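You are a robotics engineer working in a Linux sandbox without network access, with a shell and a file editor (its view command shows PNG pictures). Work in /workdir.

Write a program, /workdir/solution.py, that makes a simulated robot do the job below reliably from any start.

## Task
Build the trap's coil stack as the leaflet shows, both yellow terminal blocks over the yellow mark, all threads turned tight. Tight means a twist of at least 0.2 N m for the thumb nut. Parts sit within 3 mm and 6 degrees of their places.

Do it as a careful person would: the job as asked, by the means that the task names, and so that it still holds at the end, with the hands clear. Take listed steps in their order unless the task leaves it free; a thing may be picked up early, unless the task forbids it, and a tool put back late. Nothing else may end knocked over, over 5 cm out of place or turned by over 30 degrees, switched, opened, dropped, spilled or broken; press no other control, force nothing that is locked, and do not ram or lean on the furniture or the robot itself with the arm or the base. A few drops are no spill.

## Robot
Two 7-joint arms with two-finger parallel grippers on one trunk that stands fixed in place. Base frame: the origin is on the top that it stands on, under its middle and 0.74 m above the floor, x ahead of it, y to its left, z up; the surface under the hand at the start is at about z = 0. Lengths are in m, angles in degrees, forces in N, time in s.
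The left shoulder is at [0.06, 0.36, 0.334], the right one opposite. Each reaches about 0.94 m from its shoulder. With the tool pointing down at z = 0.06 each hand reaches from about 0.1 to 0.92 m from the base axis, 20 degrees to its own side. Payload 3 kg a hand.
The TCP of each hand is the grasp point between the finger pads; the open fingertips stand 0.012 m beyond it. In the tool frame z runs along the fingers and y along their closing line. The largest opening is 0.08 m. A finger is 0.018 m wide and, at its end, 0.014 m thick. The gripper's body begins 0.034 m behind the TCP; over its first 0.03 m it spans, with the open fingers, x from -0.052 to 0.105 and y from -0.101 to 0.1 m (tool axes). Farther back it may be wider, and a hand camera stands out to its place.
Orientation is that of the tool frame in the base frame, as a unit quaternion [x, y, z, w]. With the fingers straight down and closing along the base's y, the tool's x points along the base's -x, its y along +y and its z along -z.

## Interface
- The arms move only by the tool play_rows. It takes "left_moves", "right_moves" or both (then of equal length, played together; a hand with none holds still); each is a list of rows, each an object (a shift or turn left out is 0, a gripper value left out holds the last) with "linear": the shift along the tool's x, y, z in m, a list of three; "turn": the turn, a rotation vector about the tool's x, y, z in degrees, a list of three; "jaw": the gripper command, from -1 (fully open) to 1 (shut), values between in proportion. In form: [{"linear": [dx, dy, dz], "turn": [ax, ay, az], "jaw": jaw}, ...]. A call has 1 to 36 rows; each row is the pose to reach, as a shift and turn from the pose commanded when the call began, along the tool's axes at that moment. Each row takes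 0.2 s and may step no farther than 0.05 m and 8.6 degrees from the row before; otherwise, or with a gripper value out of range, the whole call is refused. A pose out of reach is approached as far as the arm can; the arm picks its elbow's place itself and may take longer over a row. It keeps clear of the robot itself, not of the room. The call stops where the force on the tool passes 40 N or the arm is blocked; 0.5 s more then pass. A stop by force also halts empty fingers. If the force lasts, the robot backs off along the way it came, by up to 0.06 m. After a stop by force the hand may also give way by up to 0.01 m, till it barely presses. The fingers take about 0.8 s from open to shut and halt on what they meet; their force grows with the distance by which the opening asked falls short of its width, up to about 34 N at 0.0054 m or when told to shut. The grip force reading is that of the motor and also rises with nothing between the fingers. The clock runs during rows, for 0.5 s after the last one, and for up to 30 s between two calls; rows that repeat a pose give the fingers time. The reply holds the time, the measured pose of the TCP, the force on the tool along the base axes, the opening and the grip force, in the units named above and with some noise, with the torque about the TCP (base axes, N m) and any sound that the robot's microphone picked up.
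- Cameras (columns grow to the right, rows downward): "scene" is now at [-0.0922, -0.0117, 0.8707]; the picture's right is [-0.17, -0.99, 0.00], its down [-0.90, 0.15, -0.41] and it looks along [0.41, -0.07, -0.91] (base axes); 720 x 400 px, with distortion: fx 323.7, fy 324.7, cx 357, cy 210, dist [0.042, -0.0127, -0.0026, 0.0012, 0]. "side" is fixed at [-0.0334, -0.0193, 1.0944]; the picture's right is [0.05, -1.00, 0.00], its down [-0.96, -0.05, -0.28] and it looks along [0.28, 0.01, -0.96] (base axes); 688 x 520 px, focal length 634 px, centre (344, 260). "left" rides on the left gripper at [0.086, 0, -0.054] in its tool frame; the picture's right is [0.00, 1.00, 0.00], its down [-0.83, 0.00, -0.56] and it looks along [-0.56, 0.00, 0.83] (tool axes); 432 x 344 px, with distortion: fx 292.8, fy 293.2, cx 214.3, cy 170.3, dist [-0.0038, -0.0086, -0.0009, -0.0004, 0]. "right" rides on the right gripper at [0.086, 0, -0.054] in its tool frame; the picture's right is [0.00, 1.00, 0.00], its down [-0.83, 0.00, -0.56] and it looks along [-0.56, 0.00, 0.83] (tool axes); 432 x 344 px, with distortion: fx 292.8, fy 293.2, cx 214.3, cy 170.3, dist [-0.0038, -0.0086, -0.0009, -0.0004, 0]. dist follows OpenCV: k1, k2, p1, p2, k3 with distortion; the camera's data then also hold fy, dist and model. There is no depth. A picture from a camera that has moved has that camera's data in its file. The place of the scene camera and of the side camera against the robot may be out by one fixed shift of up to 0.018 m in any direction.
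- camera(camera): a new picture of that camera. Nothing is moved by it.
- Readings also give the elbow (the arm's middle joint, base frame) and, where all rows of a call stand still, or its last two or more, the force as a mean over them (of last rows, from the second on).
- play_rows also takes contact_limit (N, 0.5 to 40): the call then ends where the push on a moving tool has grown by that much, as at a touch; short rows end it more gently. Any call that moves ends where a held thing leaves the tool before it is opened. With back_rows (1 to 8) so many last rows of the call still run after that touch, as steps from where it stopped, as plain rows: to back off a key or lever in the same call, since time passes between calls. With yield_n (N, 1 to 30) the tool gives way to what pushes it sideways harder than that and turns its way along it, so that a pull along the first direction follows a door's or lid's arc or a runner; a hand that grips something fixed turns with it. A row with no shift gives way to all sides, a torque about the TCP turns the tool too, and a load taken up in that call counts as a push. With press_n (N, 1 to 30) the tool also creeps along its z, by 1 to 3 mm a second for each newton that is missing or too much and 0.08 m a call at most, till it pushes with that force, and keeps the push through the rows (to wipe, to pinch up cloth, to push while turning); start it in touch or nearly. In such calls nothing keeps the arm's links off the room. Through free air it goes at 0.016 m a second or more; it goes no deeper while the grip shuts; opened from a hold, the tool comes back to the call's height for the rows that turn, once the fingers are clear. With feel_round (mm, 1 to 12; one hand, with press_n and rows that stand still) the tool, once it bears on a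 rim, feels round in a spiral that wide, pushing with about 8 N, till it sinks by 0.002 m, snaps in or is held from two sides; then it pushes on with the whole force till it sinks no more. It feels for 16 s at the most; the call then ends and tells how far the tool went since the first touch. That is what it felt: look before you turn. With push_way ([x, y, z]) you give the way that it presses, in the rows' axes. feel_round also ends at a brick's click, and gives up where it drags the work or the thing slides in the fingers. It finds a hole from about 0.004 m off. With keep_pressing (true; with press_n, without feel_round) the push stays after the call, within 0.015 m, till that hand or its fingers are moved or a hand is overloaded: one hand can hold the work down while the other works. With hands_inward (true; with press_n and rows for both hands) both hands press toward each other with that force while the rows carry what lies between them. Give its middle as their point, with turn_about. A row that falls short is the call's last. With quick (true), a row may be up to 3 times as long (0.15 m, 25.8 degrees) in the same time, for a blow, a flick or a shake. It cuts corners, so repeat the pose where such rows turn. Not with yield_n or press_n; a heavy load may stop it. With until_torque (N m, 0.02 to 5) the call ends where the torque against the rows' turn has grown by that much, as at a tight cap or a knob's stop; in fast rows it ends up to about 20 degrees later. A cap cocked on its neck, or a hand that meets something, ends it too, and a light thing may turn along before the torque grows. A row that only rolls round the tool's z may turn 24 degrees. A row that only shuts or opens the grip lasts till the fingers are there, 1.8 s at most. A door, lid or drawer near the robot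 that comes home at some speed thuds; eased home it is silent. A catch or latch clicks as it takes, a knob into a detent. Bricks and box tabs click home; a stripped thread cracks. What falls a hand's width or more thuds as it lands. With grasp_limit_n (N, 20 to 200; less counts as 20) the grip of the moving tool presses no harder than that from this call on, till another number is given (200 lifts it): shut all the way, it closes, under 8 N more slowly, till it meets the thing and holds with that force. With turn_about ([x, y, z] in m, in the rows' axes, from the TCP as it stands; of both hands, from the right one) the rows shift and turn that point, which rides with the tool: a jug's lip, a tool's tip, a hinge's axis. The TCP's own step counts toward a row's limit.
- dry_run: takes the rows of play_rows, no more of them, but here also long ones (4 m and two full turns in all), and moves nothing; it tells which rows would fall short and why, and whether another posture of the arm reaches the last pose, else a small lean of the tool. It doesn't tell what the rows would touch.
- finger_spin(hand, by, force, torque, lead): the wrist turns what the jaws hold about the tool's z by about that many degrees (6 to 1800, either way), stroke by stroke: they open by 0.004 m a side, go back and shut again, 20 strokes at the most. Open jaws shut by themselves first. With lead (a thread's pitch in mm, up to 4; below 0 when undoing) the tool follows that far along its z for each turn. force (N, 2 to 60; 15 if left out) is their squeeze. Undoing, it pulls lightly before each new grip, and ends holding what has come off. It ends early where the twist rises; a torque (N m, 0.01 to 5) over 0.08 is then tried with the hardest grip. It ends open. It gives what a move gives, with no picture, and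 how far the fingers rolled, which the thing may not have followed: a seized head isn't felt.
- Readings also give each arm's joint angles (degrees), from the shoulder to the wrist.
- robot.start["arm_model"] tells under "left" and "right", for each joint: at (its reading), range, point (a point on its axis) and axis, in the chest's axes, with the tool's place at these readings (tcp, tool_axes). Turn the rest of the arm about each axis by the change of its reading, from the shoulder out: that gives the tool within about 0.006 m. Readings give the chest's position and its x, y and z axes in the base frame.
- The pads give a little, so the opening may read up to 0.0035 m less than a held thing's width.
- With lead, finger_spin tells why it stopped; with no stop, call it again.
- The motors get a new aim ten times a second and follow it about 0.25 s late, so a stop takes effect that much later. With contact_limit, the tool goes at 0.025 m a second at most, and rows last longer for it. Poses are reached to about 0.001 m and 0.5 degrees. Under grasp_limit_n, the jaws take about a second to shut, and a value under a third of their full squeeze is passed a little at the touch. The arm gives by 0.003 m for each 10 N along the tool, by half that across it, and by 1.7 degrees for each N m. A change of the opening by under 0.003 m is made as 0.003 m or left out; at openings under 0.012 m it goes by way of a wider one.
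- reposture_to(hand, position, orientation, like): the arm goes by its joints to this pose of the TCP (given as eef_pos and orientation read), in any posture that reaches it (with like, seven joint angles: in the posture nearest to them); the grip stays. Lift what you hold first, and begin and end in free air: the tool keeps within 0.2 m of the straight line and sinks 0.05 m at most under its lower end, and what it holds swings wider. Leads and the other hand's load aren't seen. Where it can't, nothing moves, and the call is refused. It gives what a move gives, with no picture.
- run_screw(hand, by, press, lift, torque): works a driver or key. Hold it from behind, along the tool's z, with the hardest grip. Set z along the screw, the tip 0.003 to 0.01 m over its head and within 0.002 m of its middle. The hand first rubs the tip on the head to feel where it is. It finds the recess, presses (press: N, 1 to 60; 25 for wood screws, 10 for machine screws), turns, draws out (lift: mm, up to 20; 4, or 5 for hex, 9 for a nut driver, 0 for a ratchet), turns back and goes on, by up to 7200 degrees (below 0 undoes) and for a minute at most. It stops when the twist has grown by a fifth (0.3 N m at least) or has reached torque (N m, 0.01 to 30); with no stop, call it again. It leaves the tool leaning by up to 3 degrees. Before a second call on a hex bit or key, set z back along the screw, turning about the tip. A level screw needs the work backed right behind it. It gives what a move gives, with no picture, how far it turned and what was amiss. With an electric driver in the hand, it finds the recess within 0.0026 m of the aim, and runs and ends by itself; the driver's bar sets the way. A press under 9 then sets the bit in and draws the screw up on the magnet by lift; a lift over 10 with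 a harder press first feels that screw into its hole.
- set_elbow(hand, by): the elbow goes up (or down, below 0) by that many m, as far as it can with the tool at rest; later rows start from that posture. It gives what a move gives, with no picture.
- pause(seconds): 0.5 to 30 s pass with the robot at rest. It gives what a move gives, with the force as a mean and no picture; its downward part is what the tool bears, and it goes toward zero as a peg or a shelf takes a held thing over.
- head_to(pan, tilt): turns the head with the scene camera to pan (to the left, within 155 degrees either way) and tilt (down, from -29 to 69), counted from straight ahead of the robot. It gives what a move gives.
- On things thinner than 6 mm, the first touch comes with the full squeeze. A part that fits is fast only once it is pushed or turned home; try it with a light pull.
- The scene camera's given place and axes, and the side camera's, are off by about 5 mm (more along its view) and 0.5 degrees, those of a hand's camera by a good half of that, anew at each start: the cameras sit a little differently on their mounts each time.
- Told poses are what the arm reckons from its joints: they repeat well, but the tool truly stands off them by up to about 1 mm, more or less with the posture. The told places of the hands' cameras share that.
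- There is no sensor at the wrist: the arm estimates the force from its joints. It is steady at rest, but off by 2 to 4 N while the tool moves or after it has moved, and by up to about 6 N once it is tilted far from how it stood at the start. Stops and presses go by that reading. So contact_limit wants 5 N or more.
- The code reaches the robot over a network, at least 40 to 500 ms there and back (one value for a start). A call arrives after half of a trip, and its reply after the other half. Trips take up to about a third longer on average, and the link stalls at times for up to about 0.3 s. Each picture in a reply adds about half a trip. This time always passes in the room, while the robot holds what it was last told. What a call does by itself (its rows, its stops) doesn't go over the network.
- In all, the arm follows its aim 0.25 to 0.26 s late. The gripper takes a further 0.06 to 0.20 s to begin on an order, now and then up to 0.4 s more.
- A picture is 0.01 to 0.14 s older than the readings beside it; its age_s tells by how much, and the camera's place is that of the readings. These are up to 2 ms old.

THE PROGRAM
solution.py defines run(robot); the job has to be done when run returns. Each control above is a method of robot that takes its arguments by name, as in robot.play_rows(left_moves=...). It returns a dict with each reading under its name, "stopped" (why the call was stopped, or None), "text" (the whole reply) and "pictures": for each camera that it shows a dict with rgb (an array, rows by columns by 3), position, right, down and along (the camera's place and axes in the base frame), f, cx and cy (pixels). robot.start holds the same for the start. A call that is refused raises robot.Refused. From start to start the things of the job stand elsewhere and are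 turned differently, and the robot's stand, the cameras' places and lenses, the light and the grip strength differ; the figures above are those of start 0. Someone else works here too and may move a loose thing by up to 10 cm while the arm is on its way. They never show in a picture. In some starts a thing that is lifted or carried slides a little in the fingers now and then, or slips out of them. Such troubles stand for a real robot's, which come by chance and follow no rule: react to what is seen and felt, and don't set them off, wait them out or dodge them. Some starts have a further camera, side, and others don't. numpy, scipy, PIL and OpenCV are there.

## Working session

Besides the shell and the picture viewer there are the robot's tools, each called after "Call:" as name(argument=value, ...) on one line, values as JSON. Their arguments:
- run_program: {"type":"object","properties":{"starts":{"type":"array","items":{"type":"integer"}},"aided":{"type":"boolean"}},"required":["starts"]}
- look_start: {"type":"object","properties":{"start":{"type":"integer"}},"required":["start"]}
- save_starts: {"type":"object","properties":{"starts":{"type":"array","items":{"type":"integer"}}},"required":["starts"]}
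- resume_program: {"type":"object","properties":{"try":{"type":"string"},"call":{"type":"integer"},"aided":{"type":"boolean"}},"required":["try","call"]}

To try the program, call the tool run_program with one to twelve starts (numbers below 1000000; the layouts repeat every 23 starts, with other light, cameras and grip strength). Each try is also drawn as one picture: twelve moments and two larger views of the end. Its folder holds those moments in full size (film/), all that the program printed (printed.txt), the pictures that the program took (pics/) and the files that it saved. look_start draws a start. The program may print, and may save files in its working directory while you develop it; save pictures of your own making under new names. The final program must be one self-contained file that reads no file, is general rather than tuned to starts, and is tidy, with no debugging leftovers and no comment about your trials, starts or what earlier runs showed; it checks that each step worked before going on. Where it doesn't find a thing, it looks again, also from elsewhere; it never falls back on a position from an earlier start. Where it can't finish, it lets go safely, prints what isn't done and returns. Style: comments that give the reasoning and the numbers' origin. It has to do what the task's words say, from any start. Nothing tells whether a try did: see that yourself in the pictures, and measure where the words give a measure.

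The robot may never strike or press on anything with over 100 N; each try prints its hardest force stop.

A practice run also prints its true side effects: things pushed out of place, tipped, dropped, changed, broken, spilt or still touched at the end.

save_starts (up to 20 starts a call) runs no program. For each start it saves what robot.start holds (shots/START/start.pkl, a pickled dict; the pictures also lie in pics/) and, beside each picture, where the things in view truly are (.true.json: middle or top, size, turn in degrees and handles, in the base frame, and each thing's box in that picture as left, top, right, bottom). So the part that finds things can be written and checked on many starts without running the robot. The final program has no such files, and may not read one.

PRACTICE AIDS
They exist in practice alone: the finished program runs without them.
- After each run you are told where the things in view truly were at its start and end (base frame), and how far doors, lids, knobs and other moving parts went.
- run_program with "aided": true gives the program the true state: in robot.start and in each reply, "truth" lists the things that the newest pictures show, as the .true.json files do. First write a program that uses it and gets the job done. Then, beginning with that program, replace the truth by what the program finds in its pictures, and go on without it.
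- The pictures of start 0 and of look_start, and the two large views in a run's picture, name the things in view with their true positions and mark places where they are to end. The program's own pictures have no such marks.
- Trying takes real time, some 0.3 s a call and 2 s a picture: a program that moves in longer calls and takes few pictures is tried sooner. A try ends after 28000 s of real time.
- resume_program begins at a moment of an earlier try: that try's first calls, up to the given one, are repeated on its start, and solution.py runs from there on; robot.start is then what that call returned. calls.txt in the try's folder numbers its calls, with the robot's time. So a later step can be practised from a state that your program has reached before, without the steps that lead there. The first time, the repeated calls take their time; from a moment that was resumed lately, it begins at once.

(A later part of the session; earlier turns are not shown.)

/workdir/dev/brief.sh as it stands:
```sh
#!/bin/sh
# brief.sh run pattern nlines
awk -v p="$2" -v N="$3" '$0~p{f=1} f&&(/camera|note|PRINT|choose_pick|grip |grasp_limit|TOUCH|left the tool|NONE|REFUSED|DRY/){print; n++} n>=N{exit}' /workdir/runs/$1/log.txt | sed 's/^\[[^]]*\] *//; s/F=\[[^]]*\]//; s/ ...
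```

Call:
run_program(starts=[0,3,7,14,21,4,10,15])

```text
start 0: the program ran to its end; ended at 1221 s after 347 calls; force stops 0; side effects: none; picture: runs/025_start0/film.png
truly, at the start (base frame, m): red coil middle [0.19, 0.079, 0.011], turned 177.0 degrees; blue coil middle [0.46, -0.211, 0.011], turned -102.0 degrees; cell cradle middle [0.396, 0.139, 0.008], turned -87.0 degrees; glass cell middle [0.329, 0.37, 0.011], turned 140.0 degrees; clamp plate middle [0.18, -0.159, 0.01], turned -74.0 degrees; spacer sleeve middle [0.113, 0.217, 0.014], turned 60.0 degrees; spacer sleeve middle [0.184, 0.161, 0.014], turned -23.0 degrees; spacer sleeve middle [0.452, 0.248, 0.014], turned -130.0 degrees; spacer sleeve middle [0.247, 0.258, 0.014], turned -50.0 degrees; thumb nut middle [0.361, -0.48, 0.008], turned -22.0 degrees; thumb nut middle [0.318, -0.237, 0.008], turned 8.0 degrees; thumb nut middle [0.503, -0.369, 0.008], turned -6.0 degrees; thumb nut middle [0.372, -0.331, 0.008], turned 15.0 degrees; leaflet middle [0.661, -0.055, 0.133], turned -89.0 degrees
truly, at the end (base frame, m): red coil middle [0.351, -0.05, 0.025], turned -90.0 degrees; blue coil middle [0.35, -0.05, 0.08], turned -90.0 degrees; cell cradle middle [0.35, -0.049, 0.044], turned -90.0 degrees; glass cell middle [0.35, -0.05, 0.052], turned 90.0 degrees; clamp plate middle [0.351, -0.051, 0.1], turned -90.0 degrees; spacer sleeve middle [0.314, -0.097, 0.055], turned 136.0 degrees; spacer sleeve middle [0.385, -0.097, 0.055], turned -98.0 degrees; spacer sleeve middle [0.314, -0.003, 0.055], turned -115.0 degrees; spacer sleeve middle [0.386, -0.003, 0.055], turned -111.0 degrees; thumb nut middle [0.314, -0.097, 0.103], turned -84.0 degrees; thumb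 nut middle [0.386, -0.097, 0.103], turned -27.0 degrees; thumb nut middle [0.386, -0.003, 0.103], turned -81.0 degrees; thumb nut middle [0.314, -0.003, 0.103], turned -74.0 degrees
Trying again: the thumb nut slipped out of the fingers.
Trying again: the thumb nut slipped out of the fingers.
FORCED DROP of thumb nut step 12
Trying again: forced slip.
Trying again: the thumb nut slipped out of the fingers.
The stack is built and its four nuts are tight.
end t=1220 real=1893

start 3: the program ran to its end; ended at 1427 s after 423 calls; force stops 0; side effects: none; picture: runs/025_start3/film.png
truly, at the start (base frame, m): red coil middle [0.22, 0.214, 0.011], turned 135.0 degrees; blue coil middle [0.373, -0.353, 0.011], turned -23.0 degrees; cell cradle middle [0.43, 0.123, 0.008], turned 98.0 degrees; glass cell middle [0.068, 0.222, 0.011], turned 153.0 degrees; clamp plate middle [0.209, -0.295, 0.01], turned 72.0 degrees; spacer sleeve middle [0.341, 0.275, 0.014], turned 153.0 degrees; spacer sleeve middle [0.288, 0.077, 0.014], turned -115.0 degrees; spacer sleeve middle [0.147, -0.07, 0.014], turned 102.0 degrees; spacer sleeve middle [0.213, 0.078, 0.014], turned -124.0 degrees; thumb nut middle [0.493, -0.406, 0.008], turned 37.0 degrees; thumb nut middle [0.202, -0.511, 0.008], turned 61.0 degrees; thumb nut middle [0.266, -0.457, 0.008], turned -122.0 degrees; thumb nut middle [0.432, -0.233, 0.008], turned 157.0 degrees; leaflet middle [0.61, -0.107, 0.133], turned -88.0 degrees; ruler middle [0.65, 0.35, 0.002], turned -86.0 degrees
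truly, at the end (base frame, m): red coil middle [0.3, -0.1, 0.025], turned -90.0 degrees; blue coil middle [0.301, -0.1, 0.08], turned -90.0 degrees; cell cradle middle [0.3, -0.101, 0.044], turned 90.0 degrees; glass cell middle [0.301, -0.1, 0.052], turned 90.0 degrees; clamp plate middle [0.3, -0.1, 0.1], turned 90.0 degrees; spacer sleeve middle [0.336, -0.053, 0.055], turned 53.0 degrees; spacer sleeve middle [0.336, -0.147, 0.055], turned -54.0 degrees; spacer sleeve middle [0.264, -0.148, 0.055], turned 69.0 degrees; spacer sleeve middle [0.264, -0.053, 0.055], turned -154.0 degrees; thumb nut middle [0.264, -0.147, 0.103], turned 122.0 degrees; thumb nut middle [0.336, -0.053, 0.103], turned -15.0 degrees; thumb nut middle [0.264, -0.053, 0.103], turned 97.0 degrees; thumb nut middle [0.336, -0.147, 0.103], turned 87.0 degrees
Trying again: the glass cell is not where it was.
FORCED DROP of glass cell step 2
Trying again: forced slip.
FORCED DROP of thumb nut step 9
Trying again: forced slip.
FORCED DROP of thumb nut step 10
Trying again: forced slip.
Trying again: the thumb nut slipped out of the fingers.
FORCED DROP of thumb nut step 11
Trying again: forced slip.
FORCED DROP of thumb nut step 12
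Trying again: forced slip.
The stack is built and its four nuts are tight.
end t=1427 real=2133

start 7: the program ran to its end; ended at 1372 s after 422 calls; force stops 0; side effects: none; picture: runs/025_start7/film.png
truly, at the start (base frame, m): red coil middle [0.174, -0.062, 0.011], turned -150.0 degrees; blue coil middle [0.466, -0.512, 0.011], turned 137.0 degrees; cell cradle middle [0.433, 0.047, 0.008], turned -130.0 degrees; glass cell middle [0.145, 0.151, 0.011], turned -74.0 degrees; clamp plate middle [0.304, -0.334, 0.01], turned 27.0 degrees; spacer sleeve middle [0.247, 0.072, 0.014], turned -36.0 degrees; spacer sleeve middle [0.485, 0.268, 0.014], turned -126.0 degrees; spacer sleeve middle [0.266, 0.215, 0.014], turned 113.0 degrees; spacer sleeve middle [0.189, 0.263, 0.014], turned 142.0 degrees; thumb nut middle [0.301, -0.636, 0.008], turned -139.0 degrees; thumb nut middle [0.193, -0.269, 0.008], turned -6.0 degrees; thumb nut middle [0.188, -0.571, 0.008], turned -171.0 degrees; leaflet middle [0.634, -0.2, 0.133], turned -86.0 degrees
truly, at the end (base frame, m): red coil middle [0.349, -0.15, 0.025], turned -90.0 degrees; blue coil middle [0.351, -0.15, 0.08], turned -90.0 degrees; cell cradle middle [0.35, -0.149, 0.044], turned 90.0 degrees; glass cell middle [0.349, -0.149, 0.052], turned -90.0 degrees; clamp plate middle [0.351, -0.15, 0.1], turned 90.0 degrees; spacer sleeve middle [0.386, -0.103, 0.055], turned -52.0 degrees; spacer sleeve middle [0.387, -0.197, 0.055], turned -112.0 degrees; spacer sleeve middle [0.314, -0.103, 0.055], turned 54.0 degrees; spacer sleeve middle [0.314, -0.197, 0.055], turned -128.0 degrees; thumb nut middle [0.314, -0.103, 0.103], turned -166.0 degrees; thumb nut middle [0.386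, -0.197, 0.103], turned 36.0 degrees; thumb nut middle [0.386, -0.103, 0.103], turned 117.0 degrees; thumb nut middle [0.314, -0.197, 0.103], turned -160.0 degrees
Trying again: the spacer sleeve is not where it was.
Trying again: the spacer sleeve slipped out of the fingers.
FORCED DROP of thumb nut step 9
Trying again: forced slip.
FORCED DROP of thumb nut step 10
Trying again: forced slip.
FORCED DROP of thumb nut step 12
Trying again: forced slip.
The stack is built and its four nuts are tight.
end t=1371 real=2112

start 14: the program ran to its end; ended at 2481 s after 887 calls; force stops 0; side effects: none; picture: runs/025_start14/film.png
truly, at the start (base frame, m): red coil middle [0.138, 0.167, 0.011], turned 170.0 degrees; blue coil middle [0.468, -0.22, 0.011], turned -83.0 degrees; cell cradle middle [0.39, 0.23, 0.008], turned -84.0 degrees; glass cell middle [0.417, 0.47, 0.011], turned 39.0 degrees; clamp plate middle [0.181, -0.083, 0.01], turned 173.0 degrees; spacer sleeve middle [0.335, 0.467, 0.014], turned 120.0 degrees; spacer sleeve middle [0.234, 0.238, 0.014], turned 177.0 degrees; spacer sleeve middle [0.231, 0.068, 0.014], turned -3.0 degrees; spacer sleeve middle [0.288, 0.235, 0.014], turned 85.0 degrees; thumb nut middle [0.307, -0.329, 0.008], turned 124.0 degrees; thumb nut middle [0.478, -0.031, 0.008], turned 29.0 degrees; thumb nut middle [0.415, -0.091, 0.008], turned 116.0 degrees; thumb nut middle [0.244, -0.324, 0.008], turned -24.0 degrees; leaflet middle [0.657, 0.113, 0.133], turned -89.0 degrees; ruler middle [0.7, 0.5, 0.002], turned -86.0 degrees
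truly, at the end (base frame, m): red coil middle [0.351, 0.05, 0.025], turned -90.0 degrees; blue coil middle [0.351, 0.05, 0.08], turned -90.0 degrees; cell cradle middle [0.35, 0.049, 0.044], turned -90.0 degrees; glass cell middle [0.35, 0.049, 0.052], turned -90.0 degrees; clamp plate middle [0.35, 0.05, 0.1], turned -91.0 degrees; spacer sleeve middle [0.314, 0.003, 0.055], turned 23.0 degrees; spacer sleeve middle [0.386, 0.097, 0.055], turned -152.0 degrees; spacer sleeve middle [0.314, 0.097, 0.055], turned 13.0 degrees; spacer sleeve middle [0.386, 0.003, 0.055], turned 70.0 degrees; thumb nut middle [0.314, 0.097, 0.103], turned -123.0 degrees; thumb nut middle [0.787, -0.364, 0.01], turned 103.0 degrees; thumb nut middle [0.386, 0.003, 0.103], turned 61.0 degrees; thumb nut middle [0.386, 0.097, 0.103], turned -46.0 degrees
FORCED DROP of spacer sleeve step 4
Trying again: forced slip.
Trying again: the spacer sleeve slipped out of the fingers.
FORCED DROP of thumb nut step 10
Trying again: forced slip.
Trying again: the thumb nut is not where it was.
FORCED DROP of thumb nut step 12
Trying again: forced slip.
Trying again: the thumb nut is not where it was.
Trying again: neither arm can reach the thumb nut.
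Trying again: the thumb nut is not where it was.
Trying again: the jaws shut to 0 mm, which is not a thumb nut.
Trying again: neither arm can reach the thumb nut.
Trying again: the thumb nut is not where it was.
Trying again: the thumb nut is not where it was.
Trying again: the thumb nut is not where it was.
Trying again: the thumb nut is not where it was.
Trying again: the thumb nut is not where it was.
Trying again: neither arm can reach the thumb nut.
Trying again: the thumb nut is not where it was.
Trying again: the thumb nut is not where it was.
Trying again: the thumb nut is not where it was.
Trying again: neither arm can reach the thumb nut.
Trying again: the thumb nut is not where it was.
Trying again: the thumb nut is not where it was.
Trying again: the thumb nut is not where it was.
Trying again: the thumb nut is not where it was.
Trying again: neither arm can reach the thumb nut.
Trying again: the thumb nut is not where it was.
Trying again: the jaws shut to 0 mm, which is not a thumb nut.
Giving up: the thumb nut could not be found.
Not put on: thumb nut.
end t=2481 real=3463

start 21: the program ran to its end; ended at 1439 s after 421 calls; force stops 2, the hardest at 40 N; side effects: none; picture: runs/025_start21/film.png
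truly, at the start (base frame, m): red coil middle [0.306, 0.352, 0.011], turned 76.0 degrees; blue coil middle [0.164, 0.163, 0.011], turned 138.0 degrees; cell cradle middle [0.581, 0.436, 0.008], turned 127.0 degrees; glass cell middle [0.401, 0.661, 0.011], turned 18.0 degrees; clamp plate middle [0.281, -0.019, 0.01], turned -79.0 degrees; spacer sleeve middle [0.428, 0.525, 0.014], turned -91.0 degrees; spacer sleeve middle [0.449, 0.264, 0.014], turned -92.0 degrees; spacer sleeve middle [0.394, 0.379, 0.014], turned 1.0 degrees; thumb nut middle [0.223, -0.24, 0.008], turned 158.0 degrees; thumb nut middle [0.498, -0.202, 0.008], turned 124.0 degrees; thumb nut middle [0.294, -0.256, 0.008], turned 0.0 degrees; thumb nut middle [0.239, -0.137, 0.008], turned 135.0 degrees; leaflet middle [0.613, 0.088, 0.133], turned -90.0 degrees; ruler middle [0.7, 0.6, 0.002], turned -86.0 degrees
truly, at the end (base frame, m): red coil middle [0.351, 0.15, 0.025], turned -90.0 degrees; blue coil middle [0.35, 0.149, 0.08], turned -90.0 degrees; cell cradle middle [0.349, 0.149, 0.044], turned 90.0 degrees; glass cell middle [0.35, 0.149, 0.052], turned -90.0 degrees; clamp plate middle [0.35, 0.149, 0.1], turned -90.0 degrees; spacer sleeve middle [0.315, 0.197, 0.055], turned 157.0 degrees; spacer sleeve middle [0.313, 0.103, 0.055], turned -138.0 degrees; spacer sleeve middle [0.386, 0.103, 0.055], turned 84.0 degrees; spacer sleeve middle [0.386, 0.197, 0.055], turned 128.0 degrees; thumb nut middle [0.314, 0.197, 0.103], turned -91.0 degrees; thumb nut middle [0.386, 0.103, 0.103], turned 133.0 degrees; thumb nut middle [0.386, 0.197, 0.103], turned -121.0 degrees; thumb nut middle [0.314, 0.103, 0.103], turned -164.0 degrees
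truly, parts that move: stapler arm turns from 0 (shut) to 9 (open) degrees: -0 at the start, -0 to -0 on the way, -0 at the end
Trying again: the fingers met something over the red coil.
Trying again: the red coil is not where it was.
Trying again: the red coil slipped out of the fingers.
FORCED DROP of thumb nut step 10
Trying again: forced slip.
FORCED DROP of thumb nut step 11
Trying again: forced slip.
FORCED DROP of thumb nut step 12
Trying again: forced slip.
Trying again: the thumb nut slipped out of the fingers.
Trying again: the thumb nut slipped out of the fingers.
Trying again: the thumb nut slipped out of the fingers.
Trying again: the thumb nut needs another grip.
The stack is built and its four nuts are tight.
end t=1439 real=2125

start 4: the program ran to its end; ended at 2053 s after 708 calls; force stops 1, the hardest at 40 N; side effects: wj nut3 on the floor; picture: runs/025_start4/film.png
truly, at the start (base frame, m): red coil middle [0.141, -0.054, 0.011], turned -81.0 degrees; blue coil middle [0.422, -0.293, 0.011], turned -166.0 degrees; cell cradle middle [0.431, 0.172, 0.008], turned -171.0 degrees; glass cell middle [0.558, 0.279, 0.011], turned -158.0 degrees; clamp plate middle [0.529, -0.484, 0.01], turned -137.0 degrees; spacer sleeve middle [0.417, 0.084, 0.014], turned 32.0 degrees; spacer sleeve middle [0.369, 0.36, 0.014], turned 127.0 degrees; spacer sleeve middle [0.228, 0.366, 0.014], turned -21.0 degrees; spacer sleeve middle [0.291, 0.091, 0.014], turned -21.0 degrees; thumb nut middle [0.245, -0.211, 0.008], turned 1.0 degrees; thumb nut middle [0.282, -0.453, 0.008], turned -83.0 degrees; thumb nut middle [0.295, -0.199, 0.008], turned 153.0 degrees; leaflet middle [0.64, -0.106, 0.133], turned -88.0 degrees; tape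 measure middle [0.69, -0.58, 0.033], turned -70.0 degrees; ruler middle [0.7, 0.4, 0.002], turned -86.0 degrees
truly, at the end (base frame, m): red coil middle [0.351, -0.049, 0.025], turned -90.0 degrees; blue coil middle [0.35, -0.05, 0.08], turned -90.0 degrees; cell cradle middle [0.35, -0.051, 0.044], turned -90.0 degrees; glass cell middle [0.35, -0.05, 0.052], turned 90.0 degrees; clamp plate middle [0.35, -0.049, 0.1], turned -90.0 degrees; spacer sleeve middle [0.386, -0.097, 0.055], turned 46.0 degrees; spacer sleeve middle [0.386, -0.003, 0.055], turned 82.0 degrees; spacer sleeve middle [0.314, -0.002, 0.055], turned 99.0 degrees; spacer sleeve middle [0.314, -0.097, 0.055], turned -74.0 degrees; thumb nut middle [0.386, -0.097, 0.103], turned 8.0 degrees; thumb nut middle [0.314, -0.003, 0.103], turned 39.0 degrees; thumb nut middle [0.386, -0.003, 0.103], turned -91.0 degrees
truly, parts that move: stapler arm turns from 0 (shut) to 9 (open) degrees: -0 at the start, -0 to -0 on the way, -0 at the end
FORCED DROP of glass cell step 2
Trying again: forced slip.
Trying again: the right arm fell short of its aim.
Trying again: the jaws shut to 0 mm, which is not a spacer sleeve.
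FORCED DROP of thumb nut step 9
Trying again: forced slip.
FORCED DROP of thumb nut step 10
Trying again: forced slip.
Trying again: the thumb nut is not where it was.
FORCED DROP of thumb nut step 11
Trying again: forced slip.
Trying again: the thumb nut is not where it was.
FORCED DROP of thumb nut step 12
Trying again: forced slip.
Trying again: the thumb nut is not where it was.
Trying again: neither arm can reach the thumb nut.
Trying again: neither arm can reach the thumb nut.
Trying again: the thumb nut is not where it was.
Trying again: the thumb nut is not where it was.
Trying again: the thumb nut is not where it was.
Trying again: the thumb nut is not where it was.
Trying again: the thumb nut is not where it was.
Trying again: the thumb nut is not where it was.
Trying again: neither arm can reach the thumb nut.
Trying again: the thumb nut is not where it was.
Trying again: the thumb nut is not where it was.
Trying again: the thumb nut is not where it was.
Trying again: neither arm can reach the thumb nut.
Trying again: neither arm can reach the thumb nut.
Trying again: the thumb nut is not where it was.
Trying again: the thumb nut is not where it was.
Trying again: the thumb nut is not where it was.
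Trying again: neither arm can reach the thumb nut.
Trying again: the thumb nut is not where it was.
Trying again: neither arm can reach the thumb nut.
Trying again: neither arm can reach the thumb nut.
Trying again: the thumb nut is not where it was.
Trying again: neither arm can reach the thumb nut.
Trying again: the thumb nut is not where it was.
Trying again: the jaws shut to 0 mm, which is not a thumb nut.
Trying again: neither arm can reach the thumb nut.
Trying again: the thumb nut is not where it was.
Giving up: the thumb nut could not be put on.
Not put on: thumb nut.
end t=2053 real=3001

start 10: the program ran to its end; ended at 1275 s after 383 calls; force stops 0; side effects: none; picture: runs/025_start10/film.png
truly, at the start (base frame, m): red coil middle [0.251, 0.322, 0.011], turned 125.0 degrees; blue coil middle [0.187, 0.099, 0.011], turned -73.0 degrees; cell cradle middle [0.415, 0.417, 0.008], turned -16.0 degrees; glass cell middle [0.358, 0.544, 0.011], turned -179.0 degrees; clamp plate middle [0.057, -0.192, 0.01], turned -166.0 degrees; spacer sleeve middle [0.44, 0.662, 0.014], turned 129.0 degrees; spacer sleeve middle [0.255, 0.5, 0.014], turned 118.0 degrees; spacer sleeve middle [0.458, 0.323, 0.014], turned -150.0 degrees; spacer sleeve middle [0.425, 0.542, 0.014], turned -151.0 degrees; thumb nut middle [0.41, 0.021, 0.008], turned 10.0 degrees; thumb nut middle [0.385, -0.098, 0.008], turned -12.0 degrees; thumb nut middle [0.418, -0.178, 0.008], turned -139.0 degrees; thumb nut middle [0.549, -0.193, 0.008], turned 132.0 degrees; leaflet middle [0.624, 0.183, 0.133], turned -87.0 degrees
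truly, at the end (base frame, m): red coil middle [0.351, 0.151, 0.025], turned -90.0 degrees; blue coil middle [0.35, 0.15, 0.08], turned -90.0 degrees; cell cradle middle [0.35, 0.149, 0.044], turned -90.0 degrees; glass cell middle [0.351, 0.149, 0.052], turned 89.0 degrees; clamp plate middle [0.351, 0.151, 0.1], turned 90.0 degrees; spacer sleeve middle [0.385, 0.103, 0.055], turned 8.0 degrees; spacer sleeve middle [0.314, 0.103, 0.055], turned 58.0 degrees; spacer sleeve middle [0.314, 0.197, 0.055], turned -134.0 degrees; spacer sleeve middle [0.386, 0.198, 0.055], turned 105.0 degrees; thumb nut middle [0.386, 0.197, 0.103], turned 82.0 degrees; thumb nut middle [0.314, 0.103, 0.103], turned -26.0 degrees; thumb nut middle [0.386, 0.103, 0.103], turned -65.0 degrees; thumb nut middle [0.314, 0.197, 0.103], turned -179.0 degrees
Trying again: the fingers met something over the cell cradle.
Trying again: the cell cradle is not where it was.
FORCED DROP of thumb nut step 9
Trying again: forced slip.
FORCED DROP of thumb nut step 10
Trying again: forced slip.
FORCED DROP of thumb nut step 11
Trying again: forced slip.
Trying again: the thumb nut is not where it was.
Trying again: neither arm can reach the thumb nut.
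Trying again: neither arm can reach the thumb nut.
The stack is built and its four nuts are tight.
end t=1275 real=2033

start 15: the program ran to its end; ended at 1350 s after 406 calls; force stops 0; side effects: none; picture: runs/025_start15/film.png
truly, at the start (base frame, m): red coil middle [0.266, 0.568, 0.011], turned 133.0 degrees; blue coil middle [0.141, -0.013, 0.011], turned 7.0 degrees; cell cradle middle [0.432, 0.34, 0.008], turned 103.0 degrees; glass cell middle [0.417, 0.613, 0.011], turned 66.0 degrees; clamp plate middle [0.155, 0.189, 0.01], turned -123.0 degrees; spacer sleeve middle [0.206, 0.311, 0.014], turned -23.0 degrees; spacer sleeve middle [0.407, 0.499, 0.014], turned 11.0 degrees; spacer sleeve middle [0.328, 0.282, 0.014], turned -39.0 degrees; spacer sleeve middle [0.462, 0.477, 0.014], turned 0.0 degrees; thumb nut middle [0.517, -0.237, 0.008], turned -49.0 degrees; thumb nut middle [0.255, 0.005, 0.008], turned -97.0 degrees; thumb nut middle [0.269, -0.096, 0.008], turned -163.0 degrees; thumb nut middle [0.498, -0.037, 0.008], turned -81.0 degrees; leaflet middle [0.66, 0.085, 0.133], turned -89.0 degrees
truly, at the end (base frame, m): red coil middle [0.35, 0.15, 0.025], turned -90.0 degrees; blue coil middle [0.35, 0.15, 0.08], turned -90.0 degrees; cell cradle middle [0.35, 0.149, 0.044], turned 90.0 degrees; glass cell middle [0.35, 0.149, 0.052], turned -91.0 degrees; clamp plate middle [0.35, 0.15, 0.1], turned -90.0 degrees; spacer sleeve middle [0.314, 0.103, 0.055], turned -37.0 degrees; spacer sleeve middle [0.386, 0.103, 0.055], turned 55.0 degrees; spacer sleeve middle [0.314, 0.197, 0.055], turned -81.0 degrees; spacer sleeve middle [0.386, 0.197, 0.055], turned -35.0 degrees; thumb nut middle [0.314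, 0.103, 0.103], turned -116.0 degrees; thumb nut middle [0.386, 0.197, 0.103], turned 132.0 degrees; thumb nut middle [0.314, 0.197, 0.103], turned 134.0 degrees; thumb nut middle [0.386, 0.103, 0.103], turned 3.0 degrees
FORCED DROP of thumb nut step 9
Trying again: forced slip.
FORCED DROP of thumb nut step 10
Trying again: forced slip.
Trying again: neither arm can reach the thumb nut.
Trying again: the thumb nut is not where it was.
FORCED DROP of thumb nut step 11
Trying again: forced slip.
Trying again: the thumb nut is not where it was.
Trying again: neither arm can reach the thumb nut.
Trying again: the thumb nut is not where it was.
Trying again: the thumb nut is not where it was.
The stack is built and its four nuts are tight.
end t=1350 real=2084
```

```bash
cd /workdir/dev; ./brief.sh 025_start14 "FORCED DROP of thumb nut step 10" 62 | grep -v "play_r.*row.*TOUCH"; echo; ./brief.sh 025_start4 "FORCED DROP of thumb nut step 10" 66 | grep -v "play_r.*row.*TOUCH"
```

```text
PRINT FORCED DROP of nut step 10
PRINT forced slip.
#228 note  nut 307.2,-328.5,-0 m0.52
choose_pick  left nut at [ 307.21 -328.49] tilt 0  cost 1.49
#230 note  nut 242.9,-325.1,0 m0.65; nut 305.6,-329.6,-0 m0.59
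#233 play_r l  p=[ 305.6 -329.7   16.1]  gap=24.6/41.9   
#237 grip nut [ 0.04 -0.8  -0.39  0.11  0.05 -0.  ] share~0.89
#250 choose_pick  left nut at [ 242.87 -325.12] tilt 0  cost 1.76
#254 note  nut 242.8,-325.2,-0 m0.66
#257 play_r l  p=[ 242.3 -325.4   16.1]  gap=24.6/41.8   
#261 grip nut [ 0.05  0.01  0.18  0.    0.07 -0.  ] share~0.82
#274 #276 note  
#279 note  
#281 note  
#283 note  
#285 note  nut 676.8,-212.3,0 m0.27
choose_pick  right nut at [ 676.76 -212.34] tilt 0  cost 1.87
#288 note  nut(s90 z0) 680.1,-209.8,-119 m0.59
PRINT the nut is not where it was.
choose_pick  right nut at [ 683.66 -203.2 ] tilt 45  cost 4.10
#291 note  nut(s90 z-0) 680.4,-210.1,-119 m0.45
#294 play_r r  p=[ 676.4 -217.1   17.1]  gap=23.4/41.6   
choose_entry  NONE
choose_pick  right nut at [ 560. -240.] tilt 0  cost 1.58
choose_pick  right nut at [ 560. -240.] tilt 0  cost 1.35
#302 note  nut 562.1,-242.6,0 m0.58
#305 play_r r  p=[ 562.1 -242.5   15.9]  gap=25.0/42.2   
PRINT FORCED DROP of nut step 12
PRINT forced slip.
#311 note  
#313 note  
#315 note  
#317 note  
#319 note  
#322 note  
#324 note  
#327 

PRINT FORCED DROP of nut step 10
PRINT forced slip.
#256 note  
choose_pick  right nut at [ 322.26 -398.39] tilt 0  cost 4.48
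#259 note  nut 232.2,-482.5,-0 m0.58; nut(s90 z-0) 320.8,-398.2,-97 m0.27
PRINT the nut is not where it was.
#261 note  nut 345.4,-519.6,-0 m0.55; nut(s90 z-0) 320.5,-397.8,-94 m0.55; nut 233.1,-481.9,-0 m0.32
choose_pick  right nut at [ 345.4 -519.6] tilt 0  cost 2.26
#263 note  nut 346.2,-520.1,-0 m0.83
#266 play_r r  p=[ 346.2 -519.9   16. ]  gap=23.6/37.8   
#270 grip nut [-0.05  0.38 -0.3  -0.06  0.11 -0.  ] share~0.85
#283 choose_pick  right nut at [ 233.12 -481.95] tilt 0  cost 5.43
#286 note  nut 232.9,-482.6,-0 m0.57
#289 play_r r  p=[ 232.6 -482.5   16.4]  gap=24.7/38.2   
REFUSED reposture_to it found no way there; nothing moved [-82.   9.  56. 160. 154. -17.  13.] -> [ 30.  -9. -55. 153. -14.  33. -13.]
REFUSED reposture_to it found no way there; nothing moved [-82.   9.  56. 160. 154. -17.  13.] -> [-26.  -0.   1. 157.  70.   8.  -0.]
PRINT FORCED DROP of nut step 11
PRINT forced slip.
#298 note  nut(s90 z-0) 320.6,-397.6,-92 m0.42
choose_pick  right nut at [ 320.9  -390.09] tilt 45  cost 4.32
#300 note  nut(s90 z-0) 320.2,-398.2,-94 m0.45
#303 play_r r  p=[ 319.5 -406.2   17.4]  gap=23.4/37.8   
choose_entry  NONE
choose_pick  right nut at [ 480. -400.] tilt 0  cost 1.57
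choose_pick  right nut at [ 480. -400.] tilt 0  cost 1.58
#311 note  nut 483.2,-401.6,-0 m0.75
#314 play_r r  p=[ 482.9 -401.7   16.3]  gap=24.8/38.3   
#318 grip nut [ 0.02 -0.1   0.16  0.   -0.01  0.  ] share~0.90
#331 #333 note  nut 320.1,-628.6,-0 m0.35
choose_pick  right nut at [ 320.14 -628.6 ] tilt 0  cost 2.58
#336 note  nut(s90 z0) 315.8,-633.7,-29 m0.58
PRINT the nut is not where it was.
choose_pick  right nut at [ 309.21 -630.08] tilt 45  cost 3.94
#338 note  nut(s90 z-0) 315.9,-633.1,-28 m0.51
#341 play_r r  p=[ 323.6 -637.2   17.5]  gap=23.2/38.8   
choose_entry  NONE
choose_pick  right nut at [ 440. -520.] tilt 0  cost 2.01
choose_pick  right nut at [ 440. -520.] tilt 0  cost 1.96
#349 note  nut 441.0,-522.1,-0 m0.77
#352 play_r r  p=[ 441.2 -522.3   15.7]  gap=24.8/37.8   
PRINT FORCED DROP of nut step 12
PRINT forced slip.
#360 note  
#362 note  
```

```bash
cd /workdir; grep -h -B7 -A3 "passed its limit\|fell short" runs/025_start21/log.txt runs/025_start4/log.txt | sed 's/^\[[^]]*\] *//; s/dq=.*q=\[[^]]*\]//' | cut -c1-200
```

```text
#52 repost l  p=[348.4 150.6 146.5] F=[-0.6, -1.3, -3.4] gap=73.8/30.3   
#53 camera left
grip red coil [-1.89 -0.02 -1.14 -0.09 -0.26 -0.03] share~0.70
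refine check_base [ 0.16  0.09  0.75 -0.   -0.   -0.1 ] share 0.92
#54 play_r l  p=[350.  149.9 131.8] F=[-1.6, -0.3, -2.9] gap=73.8/30.1   
#55 play_r l {'contact_limit': 7} p=[349.9 150.7 119.1] F=[0.0, 0.3, -2.1] gap=73.8/30.1   
#56 play_r l {'contact_limit': 12} p=[350.1 150.4  32.6] F=[-1.8, 1.9, 1.2] gap=73.8/30.1   
#57 play_r l  p=[350.1 150.   31.1] F=[-1.6, 0.9, 1.4] gap=79.9/0.1   row 1: the force on the tool passed its limit at 40 N (the readings are from after the stop)
#58 play_r l  p=[349.5 150.7 145.7] F=[-0.6, -1.2, -0.9] gap=79.9/0.0   
#59 camera left
refine check_base [ 0.4   0.27  1.16 -0.   -0.   -0.12] share 0.84
--
grip spacer sleeve [-0.66 -0.15 -0.34  0.08 -0.27  0.36] share~0.82
refine check_base [ 0.44  1.4   0.09 -0.   -0.   -0.09] share 0.90
#148 play_r l  p=[313.5 195.  146.2] F=[-0.8, -0.2, 1.1] gap=14.4/30.2   
#149 play_r l {'contact_limit': 7} p=[314.  194.9 134.5] F=[-0.4, -1.7, 0.5] gap=14.4/29.9   
#150 play_r l {'contact_limit': 12} p=[314.  194.8  91. ] F=[-1.2, -0.9, -0.3] gap=14.4/29.9   row 13: TOUCH
#151 play_r l {'contact_limit': 12} p=[314.  195.1  90.6] F=[-2.0, -0.4, 1.4] gap=14.3/30.0   row 2: TOUCH
#152 play_r l {'contact_limit': 12} p=[314.1 195.3  90. ] F=[1.7, 4.3, 0.7] gap=14.1/30.1   row 2: TOUCH
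#153 play_r l {'contact_limit': 12} p=[313.9 195.4  89.1] F=[-2.1, -1.1, 0.1] gap=14.1/29.8   row 2: the force on the tool passed its limit at 40 N (the readings are from after the stop)
#154 play_r l {'contact_limit': 12} p=[314.  195.6  88.9] F=[-3.1, -0.9, -0.6] gap=14.1/30.6   row 2: TOUCH
#155 play_r l  p=[314.  195.6  89.2] F=[-3.6, -0.2, -0.7] gap=30.2/0.2   
#156 play_r l  p=[314.  195.3 162. ] F=[-2.3, -0.3, -1.5] gap=30.2/0.0   
--
#107 play_r r  p=[367.4 360.5  65.9] F=[0.5, -0.4, 0.3] gap=30.4/0.0   
#108 play_r r {'contact_limit': 7} p=[367.3 360.4  30. ] F=[-0.3, -0.1, 0.6] gap=30.4/0.0   
#109 play_r r {'grasp_limit_n': 200} p=[367.4 360.5  30.3] F=[-0.5, 0.2, 0.7] gap=14.9/37.7   
#110 play_r r  p=[367.  360.3 100.3] F=[-1.5, 2.4, -1.2] gap=14.9/38.3   
choose_entry (0.5s) cost 2.13 turn 45 drop 0.006
#111 repost r  p=[360.2 319.7 100. ] F=[0.0, 0.9, -0.4] gap=14.9/38.2   
#112 play_r r  p=[359.6 318.5 109.1] F=[-1.0, 2.1, -1.6] gap=14.9/38.1   
PRINT Trying again: the right arm fell short of its aim.
choose_pick (1.2s) right spacer sleeve at [360. 320.] tilt 0  cost 1.44
#113 repost r  p=[359.8 319.8 100.3] F=[-0.3, 2.0, 0.8] gap=14.9/38.3   
#114 play_r r  p=[360.2 320.4  65.7] F=[-0.7, 1.3, 1.6] gap=14.9/38.0   
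--
refine fitted [ 0.52 -0.68  0.    0.    0.   -7.16] share 0.17
note (3.2s) nut(s46 z35) 293.8,-49.1,-6 m0.26
#663 play_r r  p=[274.2 -47.5  85.5] F=[1.1, 1.9, 0.2] gap=40.0/0.0   
#664 play_r r {'contact_limit': 7} p=[287.3 -48.8  53.1] F=[1.2, 1.2, -0.8] gap=40.0/0.0   
#665 play_r r {'grasp_limit_n': 200} p=[287.3 -48.8  53.1] F=[1.1, 1.2, -0.7] gap=0.0/29.5   
PRINT Trying again: the jaws shut to 0 mm, which is not a thumb nut.
#666 play_r r  p=[287.3 -48.8  53. ] F=[1.3, 1.5, -0.3] gap=30.1/0.0   
#667 play_r r  p=[285.3 -50.1  70.3] F=[-0.9, -0.5, -0.3] gap=30.1/0.1   row 3: the force on the tool passed its limit at 40 N (the readings are from after the stop)
route (0.0s) 3 postures
#668 repost r  p=[196.   81.9 203.5] F=[1.5, 1.3, 0.4] gap=30.1/0.1   
#669 repost r  p=[320.4 -56.8 187.5] F=[0.9, 2.0, 0.2] gap=30.1/0.1   
```

```bash
cd /workdir; ls; wc -l src/*.py; cat build.sh
```

```text
build.sh
dev
pics
runs
shots
solution.py
src
src_019
src_021
src_024
start0
   107 src/00_head.py
   204 src/10_parts.py
   430 src/20_vision.py
   279 src/30_kin.py
   123 src/40_arm.py
   270 src/50_bench.py
   478 src/60_job.py
  1891 total
#!/bin/sh
# ./build.sh [extra dev files]  |  ./build.sh final
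cd /workdir
if [ "$1" = final ]; then cat src/*.py > solution.py; else cat src/*.py dev/wrap.py "$@" > solution.py; fi
python -m py_compile solution.py && rm -rf __pycache__; wc -l solution.py
```

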